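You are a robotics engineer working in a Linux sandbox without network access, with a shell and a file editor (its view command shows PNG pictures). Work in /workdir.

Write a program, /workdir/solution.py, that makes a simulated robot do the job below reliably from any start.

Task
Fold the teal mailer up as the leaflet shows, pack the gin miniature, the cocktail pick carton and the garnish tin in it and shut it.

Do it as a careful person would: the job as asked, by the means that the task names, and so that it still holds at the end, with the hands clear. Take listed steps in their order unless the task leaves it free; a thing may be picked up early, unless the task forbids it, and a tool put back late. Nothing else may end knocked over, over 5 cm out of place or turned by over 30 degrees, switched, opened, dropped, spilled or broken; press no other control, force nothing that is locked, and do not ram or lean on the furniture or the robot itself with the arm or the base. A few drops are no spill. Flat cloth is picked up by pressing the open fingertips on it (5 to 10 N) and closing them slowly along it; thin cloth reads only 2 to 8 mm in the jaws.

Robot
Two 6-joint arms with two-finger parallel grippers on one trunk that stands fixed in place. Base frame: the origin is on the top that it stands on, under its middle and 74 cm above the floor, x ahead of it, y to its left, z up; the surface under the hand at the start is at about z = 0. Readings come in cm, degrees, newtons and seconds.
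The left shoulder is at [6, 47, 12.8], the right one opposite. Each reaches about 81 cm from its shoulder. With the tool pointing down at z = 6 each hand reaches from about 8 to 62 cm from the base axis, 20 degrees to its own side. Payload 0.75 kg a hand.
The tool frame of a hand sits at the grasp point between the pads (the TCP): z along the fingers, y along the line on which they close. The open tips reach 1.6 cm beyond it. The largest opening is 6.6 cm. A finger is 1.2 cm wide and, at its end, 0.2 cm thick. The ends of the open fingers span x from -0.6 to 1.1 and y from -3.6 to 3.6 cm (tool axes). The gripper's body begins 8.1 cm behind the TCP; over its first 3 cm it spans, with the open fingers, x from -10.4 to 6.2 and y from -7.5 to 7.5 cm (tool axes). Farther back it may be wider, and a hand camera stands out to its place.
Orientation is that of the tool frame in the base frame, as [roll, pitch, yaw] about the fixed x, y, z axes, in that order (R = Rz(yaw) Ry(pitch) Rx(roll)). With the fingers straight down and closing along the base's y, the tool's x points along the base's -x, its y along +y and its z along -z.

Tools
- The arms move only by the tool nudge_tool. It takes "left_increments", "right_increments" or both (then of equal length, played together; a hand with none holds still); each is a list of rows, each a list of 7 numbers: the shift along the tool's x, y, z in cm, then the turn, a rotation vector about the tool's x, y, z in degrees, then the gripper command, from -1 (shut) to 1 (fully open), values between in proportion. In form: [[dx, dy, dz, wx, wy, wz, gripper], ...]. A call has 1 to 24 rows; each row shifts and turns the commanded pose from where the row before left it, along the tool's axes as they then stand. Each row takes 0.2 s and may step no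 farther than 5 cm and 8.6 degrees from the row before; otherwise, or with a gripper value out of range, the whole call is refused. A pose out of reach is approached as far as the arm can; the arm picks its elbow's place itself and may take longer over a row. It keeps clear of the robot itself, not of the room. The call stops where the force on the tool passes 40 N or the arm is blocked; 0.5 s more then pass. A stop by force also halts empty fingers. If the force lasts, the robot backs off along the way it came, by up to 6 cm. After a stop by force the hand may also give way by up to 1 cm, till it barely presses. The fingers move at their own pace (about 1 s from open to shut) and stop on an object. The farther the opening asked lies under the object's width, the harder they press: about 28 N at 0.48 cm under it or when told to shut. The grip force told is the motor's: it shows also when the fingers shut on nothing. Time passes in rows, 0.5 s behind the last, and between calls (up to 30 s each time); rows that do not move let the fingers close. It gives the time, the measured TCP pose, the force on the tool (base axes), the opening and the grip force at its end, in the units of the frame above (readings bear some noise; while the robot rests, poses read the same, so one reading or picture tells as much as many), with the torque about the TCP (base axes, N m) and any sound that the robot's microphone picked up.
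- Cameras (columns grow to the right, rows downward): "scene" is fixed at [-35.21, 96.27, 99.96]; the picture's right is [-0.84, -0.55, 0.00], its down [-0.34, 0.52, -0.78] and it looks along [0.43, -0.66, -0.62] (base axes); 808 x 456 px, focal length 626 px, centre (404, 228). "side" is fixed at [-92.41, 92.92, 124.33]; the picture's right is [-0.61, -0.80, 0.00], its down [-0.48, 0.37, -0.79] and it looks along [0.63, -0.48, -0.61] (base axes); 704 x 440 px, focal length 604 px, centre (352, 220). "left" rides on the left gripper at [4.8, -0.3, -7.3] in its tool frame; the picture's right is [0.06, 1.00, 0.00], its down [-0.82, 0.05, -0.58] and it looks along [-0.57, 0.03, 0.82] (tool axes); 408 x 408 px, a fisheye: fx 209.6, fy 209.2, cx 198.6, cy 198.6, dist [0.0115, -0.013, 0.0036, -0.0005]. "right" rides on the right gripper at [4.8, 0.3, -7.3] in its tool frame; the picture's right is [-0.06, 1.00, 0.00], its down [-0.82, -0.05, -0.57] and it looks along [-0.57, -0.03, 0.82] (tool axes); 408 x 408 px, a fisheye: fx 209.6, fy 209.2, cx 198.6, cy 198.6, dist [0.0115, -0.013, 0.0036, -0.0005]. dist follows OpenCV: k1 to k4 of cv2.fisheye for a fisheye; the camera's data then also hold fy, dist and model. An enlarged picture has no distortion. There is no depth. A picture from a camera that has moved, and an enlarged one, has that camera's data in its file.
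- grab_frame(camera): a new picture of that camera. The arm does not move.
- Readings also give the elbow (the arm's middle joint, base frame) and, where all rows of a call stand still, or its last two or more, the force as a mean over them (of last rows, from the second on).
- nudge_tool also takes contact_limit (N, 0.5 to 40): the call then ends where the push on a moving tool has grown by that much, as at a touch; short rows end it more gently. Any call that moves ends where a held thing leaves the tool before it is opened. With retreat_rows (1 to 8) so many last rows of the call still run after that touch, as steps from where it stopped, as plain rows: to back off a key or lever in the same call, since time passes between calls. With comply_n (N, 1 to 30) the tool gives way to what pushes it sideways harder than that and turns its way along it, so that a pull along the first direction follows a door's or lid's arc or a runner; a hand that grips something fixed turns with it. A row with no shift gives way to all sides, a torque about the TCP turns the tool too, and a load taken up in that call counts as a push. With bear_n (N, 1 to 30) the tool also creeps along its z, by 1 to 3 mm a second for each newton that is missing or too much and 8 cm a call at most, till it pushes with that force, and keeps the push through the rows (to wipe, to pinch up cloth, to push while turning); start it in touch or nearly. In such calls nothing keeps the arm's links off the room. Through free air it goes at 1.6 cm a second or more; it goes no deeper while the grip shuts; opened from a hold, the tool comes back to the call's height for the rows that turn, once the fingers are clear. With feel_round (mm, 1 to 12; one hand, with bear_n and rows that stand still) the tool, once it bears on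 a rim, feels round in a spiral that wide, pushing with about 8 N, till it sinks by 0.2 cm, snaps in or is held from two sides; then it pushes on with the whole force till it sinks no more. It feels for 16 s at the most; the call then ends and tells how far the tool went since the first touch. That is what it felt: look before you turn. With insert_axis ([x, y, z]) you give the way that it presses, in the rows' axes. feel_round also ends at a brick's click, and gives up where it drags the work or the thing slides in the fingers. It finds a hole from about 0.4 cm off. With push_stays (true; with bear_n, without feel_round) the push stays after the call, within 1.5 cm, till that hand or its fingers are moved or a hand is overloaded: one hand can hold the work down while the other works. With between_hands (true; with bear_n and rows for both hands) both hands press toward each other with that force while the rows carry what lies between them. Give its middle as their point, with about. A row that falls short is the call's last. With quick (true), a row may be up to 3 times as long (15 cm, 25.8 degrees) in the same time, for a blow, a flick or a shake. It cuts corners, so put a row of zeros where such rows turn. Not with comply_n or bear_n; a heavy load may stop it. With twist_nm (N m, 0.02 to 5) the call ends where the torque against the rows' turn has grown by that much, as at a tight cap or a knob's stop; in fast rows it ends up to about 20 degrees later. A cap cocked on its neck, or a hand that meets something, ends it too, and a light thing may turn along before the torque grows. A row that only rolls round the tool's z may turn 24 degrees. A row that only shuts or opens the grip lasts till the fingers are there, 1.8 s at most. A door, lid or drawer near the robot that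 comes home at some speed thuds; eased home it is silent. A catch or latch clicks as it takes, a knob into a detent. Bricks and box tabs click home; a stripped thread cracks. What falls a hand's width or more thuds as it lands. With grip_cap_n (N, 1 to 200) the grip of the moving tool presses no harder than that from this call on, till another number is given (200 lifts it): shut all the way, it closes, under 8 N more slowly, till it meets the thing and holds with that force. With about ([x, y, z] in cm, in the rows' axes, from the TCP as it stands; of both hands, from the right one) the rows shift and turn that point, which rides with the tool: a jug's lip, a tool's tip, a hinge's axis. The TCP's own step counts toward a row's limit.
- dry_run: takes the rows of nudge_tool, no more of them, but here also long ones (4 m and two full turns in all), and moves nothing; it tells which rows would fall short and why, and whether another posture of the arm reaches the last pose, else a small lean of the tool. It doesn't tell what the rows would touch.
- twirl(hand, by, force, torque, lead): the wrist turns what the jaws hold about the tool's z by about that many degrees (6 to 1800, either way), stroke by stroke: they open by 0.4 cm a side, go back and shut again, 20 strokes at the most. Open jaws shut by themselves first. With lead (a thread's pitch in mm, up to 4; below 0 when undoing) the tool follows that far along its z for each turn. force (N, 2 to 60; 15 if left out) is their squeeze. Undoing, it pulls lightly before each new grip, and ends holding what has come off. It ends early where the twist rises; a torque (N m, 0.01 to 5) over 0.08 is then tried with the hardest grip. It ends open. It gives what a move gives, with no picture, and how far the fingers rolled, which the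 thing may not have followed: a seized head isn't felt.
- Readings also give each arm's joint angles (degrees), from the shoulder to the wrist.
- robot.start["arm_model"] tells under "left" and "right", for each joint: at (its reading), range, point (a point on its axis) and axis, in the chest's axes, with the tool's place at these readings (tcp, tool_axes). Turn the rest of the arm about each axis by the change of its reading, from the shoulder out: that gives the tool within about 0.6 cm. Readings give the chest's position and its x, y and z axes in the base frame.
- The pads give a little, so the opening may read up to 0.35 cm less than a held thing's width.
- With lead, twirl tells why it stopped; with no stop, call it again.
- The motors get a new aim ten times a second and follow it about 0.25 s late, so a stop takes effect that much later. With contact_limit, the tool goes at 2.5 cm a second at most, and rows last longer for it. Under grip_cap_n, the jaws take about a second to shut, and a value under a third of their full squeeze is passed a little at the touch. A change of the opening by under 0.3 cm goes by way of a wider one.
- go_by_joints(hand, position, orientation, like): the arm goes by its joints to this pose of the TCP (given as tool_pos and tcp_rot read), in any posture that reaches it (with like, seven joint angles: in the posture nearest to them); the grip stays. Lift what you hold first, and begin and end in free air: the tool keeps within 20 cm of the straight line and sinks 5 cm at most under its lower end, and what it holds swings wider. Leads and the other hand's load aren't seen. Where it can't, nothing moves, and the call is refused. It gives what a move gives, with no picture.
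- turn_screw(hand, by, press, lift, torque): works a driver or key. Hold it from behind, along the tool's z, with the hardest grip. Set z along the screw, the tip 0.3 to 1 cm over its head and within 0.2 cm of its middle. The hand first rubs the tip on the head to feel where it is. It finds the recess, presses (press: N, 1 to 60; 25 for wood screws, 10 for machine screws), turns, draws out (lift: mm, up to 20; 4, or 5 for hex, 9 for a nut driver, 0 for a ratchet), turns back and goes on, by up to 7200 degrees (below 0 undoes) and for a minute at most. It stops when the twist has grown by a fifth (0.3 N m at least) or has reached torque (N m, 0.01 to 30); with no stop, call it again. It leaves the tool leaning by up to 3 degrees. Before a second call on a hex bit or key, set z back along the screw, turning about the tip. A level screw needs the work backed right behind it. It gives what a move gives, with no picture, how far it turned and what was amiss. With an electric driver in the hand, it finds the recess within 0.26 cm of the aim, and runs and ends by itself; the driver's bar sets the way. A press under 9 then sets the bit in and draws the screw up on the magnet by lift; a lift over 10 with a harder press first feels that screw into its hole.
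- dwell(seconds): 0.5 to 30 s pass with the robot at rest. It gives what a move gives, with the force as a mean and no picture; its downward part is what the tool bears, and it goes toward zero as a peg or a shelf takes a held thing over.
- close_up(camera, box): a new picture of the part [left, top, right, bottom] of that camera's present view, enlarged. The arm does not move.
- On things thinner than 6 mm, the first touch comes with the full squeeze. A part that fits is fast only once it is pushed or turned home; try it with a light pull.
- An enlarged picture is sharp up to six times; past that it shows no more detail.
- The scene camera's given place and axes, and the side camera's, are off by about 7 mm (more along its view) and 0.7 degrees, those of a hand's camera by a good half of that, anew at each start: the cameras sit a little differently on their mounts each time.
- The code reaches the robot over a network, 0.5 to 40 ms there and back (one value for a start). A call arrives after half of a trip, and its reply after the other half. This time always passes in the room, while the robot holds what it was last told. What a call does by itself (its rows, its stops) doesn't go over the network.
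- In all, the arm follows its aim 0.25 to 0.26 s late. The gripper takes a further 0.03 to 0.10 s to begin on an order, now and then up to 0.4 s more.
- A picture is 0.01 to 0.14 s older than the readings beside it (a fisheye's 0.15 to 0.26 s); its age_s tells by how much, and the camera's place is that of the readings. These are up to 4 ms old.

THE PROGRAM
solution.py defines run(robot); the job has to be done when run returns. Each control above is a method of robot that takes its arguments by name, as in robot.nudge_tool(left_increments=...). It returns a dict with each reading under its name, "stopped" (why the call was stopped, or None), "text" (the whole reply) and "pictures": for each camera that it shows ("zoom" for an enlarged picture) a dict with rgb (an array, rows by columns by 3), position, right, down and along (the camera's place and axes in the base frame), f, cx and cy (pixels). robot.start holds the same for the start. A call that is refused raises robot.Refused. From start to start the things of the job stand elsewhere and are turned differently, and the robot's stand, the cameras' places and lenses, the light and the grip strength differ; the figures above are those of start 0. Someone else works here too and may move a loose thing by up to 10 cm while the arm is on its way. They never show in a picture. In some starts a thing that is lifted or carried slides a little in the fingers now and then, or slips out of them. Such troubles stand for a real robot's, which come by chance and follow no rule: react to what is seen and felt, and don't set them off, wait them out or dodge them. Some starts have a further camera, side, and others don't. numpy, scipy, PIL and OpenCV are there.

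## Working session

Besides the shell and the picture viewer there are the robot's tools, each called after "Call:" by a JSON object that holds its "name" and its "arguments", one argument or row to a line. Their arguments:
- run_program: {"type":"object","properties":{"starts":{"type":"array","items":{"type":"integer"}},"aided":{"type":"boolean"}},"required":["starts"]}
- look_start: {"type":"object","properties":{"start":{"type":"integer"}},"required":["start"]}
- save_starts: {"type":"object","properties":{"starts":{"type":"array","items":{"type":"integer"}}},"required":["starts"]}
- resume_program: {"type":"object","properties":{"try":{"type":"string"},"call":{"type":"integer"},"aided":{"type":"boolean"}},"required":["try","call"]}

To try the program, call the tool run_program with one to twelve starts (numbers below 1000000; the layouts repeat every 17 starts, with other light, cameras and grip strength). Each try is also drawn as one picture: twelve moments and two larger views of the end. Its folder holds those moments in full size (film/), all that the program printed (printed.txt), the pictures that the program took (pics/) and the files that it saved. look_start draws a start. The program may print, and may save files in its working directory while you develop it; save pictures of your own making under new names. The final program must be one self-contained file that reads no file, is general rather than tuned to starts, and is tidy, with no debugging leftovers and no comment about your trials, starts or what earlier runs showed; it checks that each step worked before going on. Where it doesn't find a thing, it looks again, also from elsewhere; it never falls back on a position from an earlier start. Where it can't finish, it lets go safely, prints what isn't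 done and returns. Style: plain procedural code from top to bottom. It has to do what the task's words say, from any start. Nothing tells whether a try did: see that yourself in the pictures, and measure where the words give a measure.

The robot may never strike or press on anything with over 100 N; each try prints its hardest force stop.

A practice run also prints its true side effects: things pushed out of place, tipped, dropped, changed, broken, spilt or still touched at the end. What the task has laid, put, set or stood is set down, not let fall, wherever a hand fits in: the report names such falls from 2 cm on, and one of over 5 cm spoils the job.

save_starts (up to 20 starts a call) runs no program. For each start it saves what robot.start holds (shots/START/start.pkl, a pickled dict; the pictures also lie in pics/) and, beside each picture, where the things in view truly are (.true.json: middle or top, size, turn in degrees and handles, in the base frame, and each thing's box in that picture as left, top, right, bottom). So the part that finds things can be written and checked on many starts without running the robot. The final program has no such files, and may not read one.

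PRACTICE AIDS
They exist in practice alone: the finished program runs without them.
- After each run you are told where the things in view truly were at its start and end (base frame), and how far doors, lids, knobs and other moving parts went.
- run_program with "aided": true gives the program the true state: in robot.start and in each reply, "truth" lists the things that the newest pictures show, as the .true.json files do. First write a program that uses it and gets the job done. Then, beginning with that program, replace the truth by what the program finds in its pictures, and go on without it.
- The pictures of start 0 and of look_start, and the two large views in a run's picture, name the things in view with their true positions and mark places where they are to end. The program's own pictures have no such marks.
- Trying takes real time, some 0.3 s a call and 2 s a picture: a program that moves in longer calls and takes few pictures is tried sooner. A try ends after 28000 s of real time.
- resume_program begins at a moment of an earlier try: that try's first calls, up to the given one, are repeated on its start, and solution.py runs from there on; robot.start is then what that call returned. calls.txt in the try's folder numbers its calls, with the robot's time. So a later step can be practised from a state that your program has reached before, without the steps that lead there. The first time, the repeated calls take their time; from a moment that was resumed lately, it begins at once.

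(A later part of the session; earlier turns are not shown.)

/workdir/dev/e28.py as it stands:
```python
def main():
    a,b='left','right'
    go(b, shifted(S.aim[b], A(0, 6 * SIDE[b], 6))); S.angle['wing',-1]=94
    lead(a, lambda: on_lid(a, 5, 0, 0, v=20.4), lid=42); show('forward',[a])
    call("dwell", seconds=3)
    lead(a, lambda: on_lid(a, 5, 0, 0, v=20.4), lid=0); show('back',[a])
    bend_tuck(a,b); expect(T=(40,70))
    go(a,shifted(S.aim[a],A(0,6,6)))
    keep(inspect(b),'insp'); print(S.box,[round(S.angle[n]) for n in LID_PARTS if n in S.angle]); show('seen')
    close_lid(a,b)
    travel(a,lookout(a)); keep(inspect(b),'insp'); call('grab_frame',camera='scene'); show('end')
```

```bash
cd /workdir; ls; wc -l src/*.py dev/e28.py; cat src/a_base.py src/c_move.py
```

```text
__pycache__
dev
pics
runs
shots
solution.py
src
start0
  152 src/a_base.py
  299 src/b_cam.py
  294 src/c_move.py
  100 src/d_survey.py
   97 src/d_things.py
   83 src/dbg.py
  315 src/e_fold.py
  137 src/f_pack.py
  105 src/g_lid.py
   11 dev/e28.py
 1593 total
import re
import warnings

import cv2
import numpy as np
from scipy import ndimage as ndi
from scipy.optimize import least_squares
from scipy.spatial.distance import cdist
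from scipy.spatial.transform import Rotation

warnings.filterwarnings("ignore", message="Gimbal lock")

HANDS = ("left", "right")
SIDE = {"left": 1, "right": -1}
X, Y, Z = np.eye(3)


class GiveUp(Exception):
    """The job cannot be carried on."""


class S:
    """What the program knows at the moment."""


def A(*a):
    return np.array(a, float)


def unit(v):
    v = np.asarray(v, float)
    return v / np.linalg.norm(v)


def sin(a):
    return np.sin(np.radians(a))


def cos(a):
    return np.cos(np.radians(a))


def wrap(a):
    return (a + 180) % 360 - 180


def rv(v):
    """Rotation matrix of a rotation vector in degrees."""
    a = np.sqrt(v[0] ** 2 + v[1] ** 2 + v[2] ** 2)
    if a < 1e-12:
        return np.eye(3)
    K = np.array([[0, -v[2], v[1]], [v[2], 0, -v[0]], [-v[1], v[0], 0]]) / a
    return np.eye(3) + sin(a) * K + (1 - cos(a)) * K @ K


def vec(R):
    return Rotation.from_matrix(R).as_rotvec(degrees=True)


def Rz(a):
    return rv(Z * a)


def tool(z, y):
    """Tool orientation with the fingers along z, closing as nearly as can be along y."""
    z = unit(z)
    y = unit(np.asarray(y, float) - z * (z @ np.asarray(y, float)))
    return np.stack([np.cross(y, z), y, z], 1)


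DOWN = tool(-Z, Y)

# ---------------------------------------------------------------- the arms

UPPER_ARM = A(5.955, 0, 30)
FOREARM = 30.0
WRIST_TO_TCP = 20.0
JOINT_RANGE = np.array([[-175, 175], [-104, 70], [2, 178], [-175, 175], [-105, 126], [-175, 175]], float)
TIP = A(0.35, 0, 1.6)


def shoulder(h):
    return A(6, 47 * SIDE[h], 12.8)


def chain(h, q):
    """Points on the joints' axes, the axes, and the TCP pose."""
    s = shoulder(h)
    R1 = rv(Z * q[0])
    e = s + R1 @ rv(Y * q[1]) @ UPPER_ARM
    R3 = R1 @ rv(Y * (q[1] + q[2] - 90))
    w = e + R3[:, 0] * FOREARM
    R4 = R3 @ rv(X * q[3])
    R6 = R4 @ rv(Y * q[4]) @ rv(X * q[5])
    R = np.stack([-R6[:, 2], R6[:, 1], R6[:, 0]], 1)
    axes = np.array([Z, R1[:, 1], R1[:, 1], R3[:, 0], R4[:, 1], R6[:, 0]])
    return np.array([s, s, e, e, w, w]), axes, w + R6[:, 0] * WRIST_TO_TCP, R


def fk(h, q):
    return chain(h, q)[2:]


def ik(h, p, R, like=None, flip=0):
    """Joint angles for a TCP pose, nearest to like; None where it is out of reach."""
    w = np.asarray(p) - WRIST_TO_TCP * R[:, 2] - shoulder(h)
    d, upper = np.linalg.norm(w), np.linalg.norm(UPPER_ARM)
    if d > upper + FOREARM - 0.05 or d < 5:
        return None
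    rise = np.degrees(np.arcsin(w[2] / d))
    a = np.degrees(np.arccos((upper ** 2 + d * d - FOREARM ** 2) / (2 * upper * d)))
    b = np.degrees(np.arccos((FOREARM ** 2 + d * d - upper ** 2) / (2 * FOREARM * d)))
    q0 = np.degrees(np.arctan2(w[1], w[0]))
    q1 = 90 - rise - a - np.degrees(np.arctan2(UPPER_ARM[0], UPPER_ARM[2]))
    q2 = b - rise + 90 - q1
    W = (Rz(q0) @ rv(Y * (q1 + q2 - 90))).T @ np.stack([R[:, 2], R[:, 1], -R[:, 0]], 1)
    q3, q4, q5 = np.degrees([np.arctan2(W[1, 0], -W[2, 0]), np.arccos(np.clip(W[0, 0], -1, 1)),
                             np.arctan2(W[0, 1], W[0, 2])])
    both = [A(q0, q1, q2, q3, q4, q5), A(q0, q1, q2, wrap(q3 + 180), -q4, wrap(q5 + 180))]
    if like is None:
        return both[flip]
    return min(both, key=lambda q: np.abs(q - like)[3:].sum())


def margin(q):
    return -99 if q is None else min((q - JOINT_RANGE[:, 0]).min(), (JOINT_RANGE[:, 1] - q).min())


def weight_torque(h, q):
    """About the torque that the arm's weight puts on each joint, N m."""
    P, axes, p, R = chain(h, q)
    links = [(0.79, 1, P[1] + (P[2] - P[1]) * 0.68), (0.32, 2, P[2] + (P[4] - P[2]) * 0.35),
             (0.41, 3, P[2] + (P[4] - P[2]) * 0.84), (0.115, 4, P[4] + R[:, 2] * 4.7),
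             (0.68, 5, P[4] + R @ A(-2.2, 0, 10.5))]
    return np.array([sum(np.cross(c - P[j], -Z * 0.0981 * m) @ axes[j] for m, k, c in links if k >= j)
                     for j in range(6)])


def read_pose(h):
    return A(*S.r[h + "_tool_pos"]), Rotation.from_euler("xyz", S.r[h + "_tcp_rot"], degrees=True).as_matrix()


def read_joints(h):
    q, m = S.r[h + "_joint angles"], -SIDE[h]
    q = A(m * q[0], q[1], q[3], m * q[4], q[5], m * q[6])
    fine = ik(h, *read_pose(h), q)
    return fine if fine is not None and np.abs(fine - q).max() < 1 else q


def pose(h):
    """Where the TCP truly is."""
    return fk(h, read_joints(h) + S.offset[h])


# ---------------------------------------------------------------- moving
# A waypoint is (place of the TCP, orientation, opening in cm, force that the tool is to exert).

JOINT_STIFFNESS = A(200, 230, 260, 110, 300, 100)
OPEN = 6.6
NO_FORCE = np.zeros(3)


def call(name, **arguments):
    reply = getattr(S.robot, name)(**arguments)
    S.r = {**S.r, **reply}
    S.clicks += sum(line.count("click") for line in reply["text"].split("\n") if line.startswith("heard"))
    return reply


def begin(robot):
    S.robot, S.r, S.fixed, S.angle, S.place, S.tray = robot, dict(robot.start), {}, {}, {}, False
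    S.clicks = 0
    S.offset = {h: np.zeros(6) for h in HANDS}
    S.sent = {h: read_pose(h) for h in HANDS}
    S.aim = {h: (*read_pose(h), OPEN, NO_FORCE) for h in HANDS}
    S.given_mount = {}
    for h in HANDS:
        (p, R), at = read_pose(h), camera_pose(robot.start["pictures"][h])
        S.given_mount[h] = (R.T @ (at[0] - p), R.T @ at[1])
    S.mount = dict(S.given_mount)


def joint_lag(h, q):
    """How far each joint stays behind its command for its friction, degrees."""
    return A(0.15, 0.42, 0.45, 0.16, 0.23, 0.18) + A(0, 0.105, 0, 0, 0.1, 0) * np.abs(weight_torque(h, q))


def joint_give(h, q, force):
    """How far the command must lead each joint for the fingertips to exert a force, degrees."""
    P, axes, p, R = chain(h, q)
    return np.degrees(np.cross(axes, (p + R @ TIP - P) / 100) @ force / JOINT_STIFFNESS)


def line(a, b, step=3.0, turn=7.0, rows=1):
    """Waypoints from a to b."""
    w, d = vec(a[1].T @ b[1]), b[0] - a[0]
    n = int(max(rows, np.ceil(np.linalg.norm(d) / step - 1e-6), np.ceil(np.linalg.norm(w) / turn - 1e-6)))
    return [(a[0] + d * t, a[1] @ rv(w * t), *(u + (v - u) * t for u, v in zip(a[2:], b[2:])))
            for t in np.arange(1, n + 1) / n]


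def route(start, stops, step=3.0, turn=7.0, rows=1):
    """Waypoints from start through the stops."""
    return [w for a, b in zip([start] + stops, stops) for w in line(a, b, step, turn, rows)]


def commands(h, waypoints):
    """The poses to send so that the true tool follows the waypoints despite offsets and friction."""
    q = read_joints(h)
    sent = ik(h, *S.sent[h], q)
    lead = np.zeros(6) if sent is None else sent - q - joint_give(h, q, S.aim[h][3])
    out = []
    for p, R, gap, force in waypoints:
        want = ik(h, p, R, q + S.offset[h])
        if want is None:
            raise GiveUp("a pose is out of the %s arm's reach" % h)
        want = want - S.offset[h]
        lag = joint_lag(h, want)
        moves = np.abs(want - q) > 0.06
        lead = np.where(moves, np.sign(want - q) * lag, np.clip(lead, -0.7 * lag, 0.7 * lag))
        q = np.where(moves, want, q)
        out.append((*fk(h, q + lead + joint_give(h, q, force)), gap))
    return out


def play(paths, holding=False, **options):
    """Run waypoints for one hand or both together. Returns why it was stopped, or None."""
    n = max(len(p) for p in paths.values())
    paths = {h: p + [p[-1]] * (n - len(p)) for h, p in paths.items()}
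    while n:
        wanted = {h: commands(h, p[:24]) for h, p in paths.items()}
        rows, last, done = {h: [] for h in paths}, {h: (*S.sent[h], S.aim[h][2]) for h in paths}, 0
        origin = []
        for i in range(min(n, 24)):
            k = max(len(line(last[h], wanted[h][i], 4.9, 8.5)) for h in paths)
            if done and len(rows[next(iter(rows))]) + k > 24:
                break
            for h in paths:
                for b in line(last[h], wanted[h][i], 4.9, 8.5, k):
                    a = last[h]
                    rows[h].append([*map(float, a[1].T @ (b[0] - a[0])), *map(float, vec(a[1].T @ b[1])),
                                    float(np.clip(2 * b[2] / OPEN - 1, -1, 1))])
                    last[h] = b
            done, origin = done + 1, origin + [i] * k
        reply = call("nudge_tool", **{h + "_increments": rows[h] for h in paths}, **options)
        for h in paths:
            S.sent[h], S.aim[h] = last[h][:2], paths[h][done - 1]
        stopped = reply["stopped"]
        if stopped:
            lost = "left the tool" in stopped
            for h in paths if lost else HANDS:
                S.sent[h], S.aim[h] = read_pose(h), (*pose(h), S.aim[h][2], NO_FORCE)
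            if not lost or holding:
                return stopped
            done = max(1, origin[int(re.search(r"row (\d+)", stopped).group(1)) - 1])
        for h in paths:
            if not S.aim[h][3].any():
                (p, R), aim = pose(h), S.aim[h]
                S.sent[h] = (S.sent[h][0] + 0.55 * np.clip(p - aim[0], -0.6, 0.6),
                             rv(0.4 * np.clip(vec(R @ aim[1].T), -1, 1)) @ S.sent[h][1])
        paths, n = {h: p[done:] for h, p in paths.items()}, n - done
    return None


def go(h, *stops, step=3.0, turn=7.0, rows=1, **options):
    return play({h: route(S.aim[h], list(stops), step, turn, rows)}, **options)


def shifted(w, d, gap=None):
    """The waypoint w moved by d (base frame), exerting no force."""
    return w[0] + d, w[1], w[2] if gap is None else gap, NO_FORCE


def grip(h, gap, **options):
    return play({h: [(*S.aim[h][:2], gap, S.aim[h][3])] * 2}, **options)


def settle(*hands, within=0.12, tries=2):
    """Take out what is left of the difference between the hands and their aims."""
    for _ in range(tries):
        off = [h for h in hands if np.linalg.norm(pose(h)[0] - S.aim[h][0]) > within]
        if off:
            play({h: [S.aim[h]] for h in off})


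# Balls (x, y, z, radius) in the tool frame that cover the gripper's body and one finger.
BODY = np.array([[0, 5.7, -9.3, 2.3], [0, -5.7, -9.3, 2.3], [0, 2.4, -9.8, 2.7], [0, -2.4, -9.8, 2.7], [4.9, 0, -7.5, 1.5],
                 [-8.3, 0, -10.6, 2.9], [-4.5, 0, -12, 2], [0, 0, -14, 3], [0, 0, -19, 3.6]])
FINGER = np.array([[0.35, 0.25, 1.0, 0.65], [0.3, 0.7, -0.5, 1.1], [0.15, 1.2, -2.7, 1.6], [0, 1.5, -5.8, 2.0]])
POST_RADIUS = 3.0
BASE_RADIUS = 9.0


def other(h):
    return HANDS[1 - HANDS.index(h)]


def balls(h, q, gap):
    """Middles and radii of balls that cover an arm; the first eight are the fingers'."""
    P, _, p, R = chain(h, q)
    finger = FINGER + [0, gap / 2, 0, 0]
    hand = np.r_[finger, finger * [1, -1, 1, 1], BODY]
    forearm = P[4] + np.arange(0.2, 1.1, 0.2)[:, None] * (P[2] - P[4])
    return np.r_[p + hand[:, :3] @ R.T, forearm], np.r_[hand[:, 3], [3.5] * 5]


def card_points(angles=None):
    """Points all over the mailer's raised panels."""
    F = frames(S.angle if angles is None else angles, S.box)
    P = np.concatenate([SURFACES[name] @ F[name][0].T + F[name][1] for name in PANELS])
    return np.r_[P[P[:, 2] > 0.5], [[0, 0, -99]]]


def room(h, q, gap, card, fingers=False):
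    """The least distance from an arm to its base, the post, the other arm, the table and the card."""
    P, r = balls(h, q, gap)
    Q, s = balls(other(h), read_joints(other(h)) + S.offset[other(h)], S.aim[other(h)][2])
    k = 0 if fingers else 8
    base = np.hypot(np.linalg.norm((P - shoulder(h))[:, :2], axis=1), np.maximum(0, P[:, 2] - 6)) - r - BASE_RADIUS
    return min(base[8:].min(), (np.linalg.norm(P[:, :2], axis=1) - r).min() - POST_RADIUS - 1, (cdist(P, Q) - r[:, None] - s).min() - 1,
               (P[k:, 2] - r[k:]).min(), (cdist(P[k:], card).min(1) - r[k:]).min())


def ease(h, waypoints, flip=0, card=None):
    """How far a path keeps from the arm's limits and the stretched wrist (degrees) and from obstacles (mm)."""
    worst, before, card = 99, None, card_points() if card is None else card
    for p, R, gap, _ in waypoints:
        q = ik(h, p, R, flip=flip)
        if q is None or before is not None and np.abs(q - before).max() > 120:
            return -99
        worst, before = min(worst, margin(q), 1.5 * (abs(q[4]) - 6), q[2] - 16, 10 * room(h, q, gap, card)), q
    return worst


def choose(h, make, options, flips=(0,), enough=15, card=None):
    """The first of the options, and the wrist's side, whose path make(option) is easy enough, else the easiest."""
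    best = (-99, None, None)
    for flip in flips:
        for option in options:
            score = ease(h, make(option), flip, card)
            if score >= enough:
                return option, flip
            if score > best[0]:
                best = (score, option, flip)
    if best[0] < 0:
        raise GiveUp("the %s arm finds no posture for the next move" % h)
    return best[1:]


def joint_line(h, a, b):
    """Joint angles from a to b, in steps that rows can take."""
    fine = [fk(h, a + (b - a) * s) for s in np.linspace(0, 1, 11)]
    n = max(max(np.linalg.norm(u[0] - v[0]) / 3.6, np.linalg.norm(vec(u[1].T @ v[1])) / 7) for u, v in zip(fine, fine[1:]))
    n = int(np.ceil(max(1, 10 * n, np.abs(b - a).max() / 9)))
    return [a + (b - a) * i / n for i in range(1, n + 1)]


def swing_route(h, w):
    """Waypoints to w along a straight line in joint angles, the wrist staying bent the way it is."""
    flip = int(read_joints(h)[4] < 0)
    return [(*fk(h, q), w[2], NO_FORCE) for q in joint_line(h, ik(h, *S.aim[h][:2], flip=flip), ik(h, *w[:2], flip=flip))]


def jump(h, q, gap):
    """Go to the angles q by the joints, which lets the wrist bend over to the other side."""
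    aim, q, m = (*fk(h, q), gap, NO_FORCE), q - S.offset[h], -SIDE[h]
    p, R = fk(h, q)
    call("go_by_joints", hand=h, position=p.tolist(),
         orientation=Rotation.from_matrix(R).as_euler("xyz", degrees=True).tolist(),
         like=A(m * q[0], q[1], 0, q[2], m * q[3], q[4], m * q[5]).tolist())
    sag = A(0, 0.2, 0.08, 0, 0, 0) * np.abs(weight_torque(h, q))
    S.sent[h], S.aim[h] = fk(h, q + sag), aim


def travel(h, w, flip=0):
    """Go to w through free air, by way of higher places if the straight way is not clear."""
    now, card, gap = int(read_joints(h)[4] < 0), card_points(), S.aim[h][2]

    def clearance(a, b, gap):
        return min(room(h, q, gap, card, True) for q in joint_line(h, a, b))

    def ways_out(end, side):
        """The angles at an end, and for places near it: how far off, how clear the way there is, and the angles."""
        q, ways = ik(h, *end[:2], flip=side), []
        if q is None:
            raise GiveUp("a pose is out of the %s arm's reach" % h)
        spare = max(0, 1.3 - room(h, q, end[2], card, True))
        for out, up in ((0, 0), (0, 4), (0, 8), (4, 8), (8, 4), (8, 14), (14, 10), (14, 20), (22, 20)):
            via = ik(h, end[0] + A(0.2 * out, SIDE[h] * out, up), end[1], flip=side)
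            if not out + up or margin(via) > 2 and abs(via[4]) > 7 and np.abs(via - q).max() < 100:
                ways.append((out + up, clearance(q, via, end[2]) + spare, via))
        return q, spare, ways

    (a, spare_a, starts), (b, spare_b, ends) = ways_out(S.aim[h], now), ways_out(w, flip)
    best = (-99, None, None)
    for u, v in sorted(((u, v) for u in starts for v in ends), key=lambda pair: pair[0][0] + pair[1][0]):
        spare = -3 if now != flip else max(spare_a * (not u[0]), spare_b * (not v[0]))
        clear = min(u[1], v[1], clearance(u[2], v[2], w[2]) + spare)
        best = max(best, (clear, u[2], v[2]), key=lambda way: way[0])
        if clear >= 1.2:
            break
    if best[0] < 0.2:
        raise GiveUp("the %s arm finds no clear way" % h)
    legs = [[(*fk(h, q), g, NO_FORCE) for q in joint_line(h, *leg)]
            for leg, g in (((a, best[1]), gap), (best[1:], w[2]), ((best[2], b), w[2]))]
    if now == flip:
        return play({h: legs[0] + legs[1] + legs[2]})
    play({h: legs[0] + [shifted(legs[0][-1], 0, w[2])]})
    jump(h, best[2], w[2])
    return play({h: legs[2]})


def at_box(u, v, z):
    return A(*S.box[:2], 0) + Rz(S.box[2]) @ A(u, v, z)


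def in_box(p):
    return Rz(S.box[2]).T @ (p - A(*S.box[:2], 0))


def hand_on(s):
    """The hand on the mailer's right (1) or left (-1) side."""
    return "left" if s * sin(S.box[2]) > 0 else "right"


def toward(s, azimuth=0):
    """The level box-frame direction from side s to the middle, turned toward the lid by azimuth."""
    return A(-s * cos(azimuth), sin(azimuth), 0)


def lean(d, e, sx=1):
    """Box-frame orientation: fingers toward the level direction d, e degrees below the level,
    finger sx below the other."""
    z, x = d * cos(e) - Z * sin(e), -sx * np.cross(Z, d)
    return np.stack([x, np.cross(z, x), z], 1)


def astride(d, e):
    """Box-frame orientation: fingers toward the level direction d, e degrees below the level, side by side."""
    return tool(d * cos(e) - Z * sin(e), np.cross(Z, d))


def tip_at(p, R, gap=0.0, finger=0, force=NO_FORCE):
    """The waypoint that has a fingertip (finger -1 or 1, or 0 for the middle) at p; all in the box frame."""
    M = Rz(S.box[2])
    return at_box(*p) - M @ R @ (TIP + Y * finger * gap / 2), M @ R, gap, M @ np.asarray(force, float)
```

```bash
cd /workdir; cat src/g_lid.py dev/e28.py src/dbg.py
```

```text
# ---------------------------------------------------------------- shutting the lid

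def on_lid(h, u, n, gap, finger=0, v=17.0, lean=28, panel="lid"):
    """The waypoint for fingers that come from the side astride the lid, u from its middle and n off its inner face.
    Finger 1 is the one on the inner side."""
    s = side_of(h)
    R, t = frames(S.angle)[panel]
    return tip_at(R @ A(s * u, v, HALF_CARD + n) + t, R @ tool(A(-s * cos(lean), -sin(lean), 0), s * Z), gap, finger * s)


def lead(h, where, **angles):
    """Bring the named creases to new angles, the hand following where()."""
    path, start = [], dict(S.angle)
    for k in np.linspace(0, 1, 16)[1:]:
        S.angle.update({name: start.get(name, 0) + k * (a - start.get(name, 0)) for name, a in angles.items()})
        path.append(where())
    play({h: path})


def fold_wing(h):
    """Sweep the wing round with one finger and pinch it toward the lid, so that it springs back to square."""
    def at(a, gap=OPEN, r=3.3):
        return on_lid(h, 7.7 + r * cos(a) + 0.3 * sin(a), r * sin(a) - 0.3 * cos(a), gap, 1)

    play({h: route(S.aim[h], [on_lid(h, 15, -2.6, OPEN, 1), at(-45)]) + [at(a) for a in np.linspace(-30, 130, 16)]})
    play({h: [at(132, 5), at(135, 3.6), at(140, 2.8), at(150, 2.1)] + [on_lid(h, 4.7, 0.5, 1.3)] * 3}); show('pinched')
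    call("dwell", seconds=2)
    play({h: [at(a, gap) for a, gap in ((150, 2.3), (138, 3.2), (125, 4), (110, 4.5), (95, 4.5), (80, 4.5))]
          + [on_lid(h, u, 3.3, 4.5, 1) for u in (11, 14)]})
    S.angle["wing", side_of(h)] = 94


def fold_lid_flaps(a, b):
    """One hand holds the lid while the other folds a wing; then the tuck flap is bent by hand a."""
    travel(b, on_lid(b, 15, 0, 5), 1)
    go(b, on_lid(b, 6, 0, 5), step=2)
    grip(b, 0)
    lead(b, lambda: on_lid(b, 6, 0, 0), lid=-5)
    travel(a, on_lid(a, 16, -2.6, OPEN, 1), 1)
    fold_wing(a); show('wing a',[a])
    go(a, on_lid(a, 12, 0, 2.4, v=24.6), on_lid(a, 5, 0, 2.4, v=20.4))
    grip(a, 0); show('corner',[a])
    grip(b, 5)
    go(b, on_lid(b, 15, 0, 5))
    fold_wing(b); show('wing b',[b])
    go(b, shifted(S.aim[b], A(0, 6 * SIDE[b], 6)))
    lead(a, lambda: on_lid(a, 5, 0, 0, v=20.4), lid=42); show('forward',[a])
    call("dwell", seconds=3)
    lead(a, lambda: on_lid(a, 5, 0, 0, v=20.4), lid=0); show('back',[a])


def bend_tuck(a, b):
    def on_tuck(u=6.0, gap=0.0):
        return on_lid(a, u, 0, gap, v=23.8, lean=20, panel="tuck")

    take_front_wall(b); bear_down(b, 12); show('wall',[b])
    grip(a, 1.5)
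    go(a, on_tuck(6, 1.5))
    grip(a, 0); show('tuck',[a])
    lead(a, on_tuck, lid=0, tuck=102); show('rolled',[a])
    call("dwell", seconds=3)
    lead(a, on_tuck, lid=0, tuck=56)
    grip(a, 3)
    go(a, on_tuck(12, 3)); show('free',[a])
    release(b)


def astride_tuck(h, lid, tuck, off=0.0):
    """The waypoint for one fingertip on the outside of the tuck flap and the other on the outside of the lid."""
    s, angles = side_of(h), {**S.angle, "lid": lid, "tuck": tuck}
    front, rear = on_panel("tuck", s, 24.3, -0.25 - off, angles), on_panel("lid", s, 17.2, -0.35 - off, angles)
    return between(h, front, rear)


def between(h, front, rear, force=0.0):
    s, y = side_of(h), unit(rear - front)
    gap = min(OPEN, np.linalg.norm(rear - front))
    R = tool(-s * X * cos(56) - np.cross(X, y) * sin(56), -s * y)
    return tip_at(front, R, gap, s, force=(0, 0, -force))


def close_lid(a, b):
    """Hand b stands behind the back wall while hand a leads the tuck flap down inside the front wall."""
    s = side_of(b)

    def behind(posture, v=5.95):
        return tip_at((0, v, 3.7), lean(toward(s, posture[0]), *posture[1:]), 0)

    posture, flip = choose(b, lambda o: [behind(o, 8), behind(o)],
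                           [(az, e, sx) for az in (-30, -40) for e in (35, 42) for sx in (s, -s)])
    travel(b, behind(posture, 8), flip)
    lid, tuck = S.angle["lid"], S.angle["tuck"]
    travel(a, astride_tuck(a, lid - 8, tuck, 2.5))
    go(b, behind(posture), step=0.7); show('stop',[b])
    for k in ((lid, tuck), (15, 80), (35, 100), (50, 110), (58, 113), (66, 113), (73, 111)):
        go(a, astride_tuck(a, *k), step=1); show(str(k),[a])
    for lid, rise in ((80, 0), (87, 1), (95, 1)):
        rear = on_panel("lid", side_of(a), 17.2, -0.35, {**S.angle, "lid": lid})
        go(a, between(a, rear + A(0, -5.2, rise), rear), step=1); show(str(lid),[a])
    bear_down(a, 8); show('pressed',[a])
    call("dwell", seconds=10)
    go(b, behind(posture, 8))
    let_go(a); show('shut',[a])
def main():
    a,b='left','right'
    go(b, shifted(S.aim[b], A(0, 6 * SIDE[b], 6))); S.angle['wing',-1]=94
    lead(a, lambda: on_lid(a, 5, 0, 0, v=20.4), lid=42); show('forward',[a])
    call("dwell", seconds=3)
    lead(a, lambda: on_lid(a, 5, 0, 0, v=20.4), lid=0); show('back',[a])
    bend_tuck(a,b); expect(T=(40,70))
    go(a,shifted(S.aim[a],A(0,6,6)))
    keep(inspect(b),'insp'); print(S.box,[round(S.angle[n]) for n in LID_PARTS if n in S.angle]); show('seen')
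    close_lid(a,b)
    travel(a,lookout(a)); keep(inspect(b),'insp'); call('grab_frame',camera='scene'); show('end')


# ---------------- dev helpers
import pickle, time
np.set_printoptions(precision=2, suppress=True, linewidth=200)
SHORT={'front wall':'F','back wall':'B','lid':'L','tuck flap':'T'}
for _a in('left','right'):
    for _b,_c in(('front ear','fe'),('back ear','be'),('outer wall','o'),('wall top','t'),('inner wall','i'),('lid wing','w')): SHORT[_a+' '+_b]=_a[0]+_c
_call=call
STATES={}; SEEN=set()
def state(): return pickle.dumps({k:v for k,v in vars(S).items() if not k.startswith('__') and k not in('robot','r','views')})
LOG=[]
def call(name,**k):
    if getattr(S,'n',0): LOG.append((S.n,{h:(ik(h,*S.sent[h],read_joints(h)),read_joints(h),A(*S.r[h+'_ft_force'],*S.r[h+'_moment'])) for h in HANDS}))
    STATES[getattr(S,'n',0)]=state()
    r=_call(name,**k); S.n=getattr(S,'n',0)+1
    if r.get('stopped'): print('  STOP',S.n,r['stopped'][11:85])
    x=[l for l in r.get('text','').split('\n') if l.strip() and not l.startswith(('clock','left_','right_','stops so far','chest ','left joints','right joints')) and l!=r.get('stopped')]
    if x and name not in('grab_frame','close_up') and not (len(x)==1 and x[0] in SEEN): print('  ',S.n,' / '.join(x)[:420])
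    SEEN.update(l for l in x if 'heard' not in l)
    return r
def truth(): return {t['name'].replace('teal mailer ',''):t for t in S.r.get('truth',[]) or []}
def tbox():
    t=truth()['teal mailer']; return A(*t['centre'][:2],t['yaw'])
def angles(all=False):
    T=truth()
    s=' '.join(f'{SHORT[n]}={T[n]["now"]:.0f}' for n in SHORT if n in T and (all or abs(T[n]['now'])>0.6))
    m=T.get('teal mailer')
    return s+(f' M{m["centre"]}y{m["yaw"]:.0f}t{m["tilt"]}' if m else '')
def show(tag,hs=()):
    s=f'{tag} #{S.n} t={S.r["clock"]:.0f}'
    for h in hs:
        p,R=pose(h); s+=f' |{h[0]} {in_box(p+R@TIP)} e{Rz(S.box[2]).T@(p-S.aim[h][0])} F{np.round(Rz(S.box[2]).T@S.r[h+"_ft_force"]).astype(int)} g{S.r[h+"_finger_gap"]:.1f}'
    print(s,angles())
def zoom(cam,P,half):
    c=S.lens[cam]; x,y=project(c,camera_pose(c),P); s=c['f']*half/np.linalg.norm(P-c['position'])
    hh,w=c['shape'][:2]
    return call('close_up',camera=cam,box=[max(0,int(x-s)),max(0,int(y-s)),min(w,int(x+s)),min(hh,int(y+s))])
def dump():
    STATES[S.n]=state(); pickle.dump(STATES,open('states.pkl','wb')); pickle.dump(LOG,open('log.pkl','wb'))
def dev_begin(robot):
    begin(robot); S.n=0
    S.lens={k:{**{a:b for a,b in c.items() if a!='rgb'},'shape':c['rgb'].shape} for k,c in robot.start['pictures'].items()}
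def dev_resume(robot,blob):
    import base64,zlib
    for k,v in pickle.loads(zlib.decompress(base64.b64decode(blob))).items(): setattr(S,k,v)
    S.robot=robot; S.r=dict(robot.start); S.clicks=0
    if not hasattr(S,'tray'): S.tray=False; S.place={}
def run(robot):
    try:
        if BLOB: dev_resume(robot,BLOB)
        else: dev_begin(robot)
        main()
    except Exception:
        import traceback; print(traceback.format_exc()[-900:])
    dump()
def tipshow(tag,h,finger=0):
    p,R=pose(h); M=Rz(S.box[2]).T; a=S.aim[h]
    print(tag,f'#{S.n}',in_box(p+R@(TIP+Y*finger*S.r[h+"_finger_gap"]/2)),'e',M@(p-a[0]),'F',np.round(M@S.r[h+"_ft_force"]).astype(int),angles().split(' M')[0])

def expect(**k):
    if globals().get('MOCK'): return
    T={SHORT[n]:t['now'] for n,t in truth().items() if n in SHORT}
    for n,(a,b) in k.items():
        if n in T and not a<=T[n]<=b: raise GiveUp(f'expect {n}={T[n]}')
_choose=choose
def parts(h,q,gap,card):
    P,r=balls(h,q,gap); Q,s=balls(other(h),read_joints(other(h))+S.offset[other(h)],S.aim[other(h)][2])
    D=cdist(P,Q)-r[:,None]-s; C=cdist(P[8:],card).min(1)-r[8:]
    return f'post {(np.linalg.norm(P[:,:2],axis=1)-r).min()-POST_RADIUS-1:.1f} arm {D.min()-1:.1f}{tuple(map(int,np.unravel_index(D.argmin(),D.shape)))} table {(P[8:,2]-r[8:]).min():.1f} card {C.min():.1f}({C.argmin()+8})'
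def choose(h,make,options,flips=(0,),enough=15,card=None):
    try: return _choose(h,make,options,flips,enough,card)
    except GiveUp:
        cp=card_points() if card is None else card
        for o in options[:4]:
            for f in flips:
                ws=make(o); i=int(np.argmin([ease(h,[w],f,cp) for w in ws])); q=ik(h,*ws[i][:2],flip=f)
                print('why',o,f,i,None if q is None else (q.round().tolist(),parts(h,q,ws[i][2],cp)))
        raise

DATA=[]
def keep(c,tag):
    DATA.append((tag,{k:v for k,v in c.items() if k not in('teal','found')},truth(),{h:pose(h) for h in HANDS},S.box.copy(),dict(S.angle))); pickle.dump(DATA,open('data.pkl','wb'))
```

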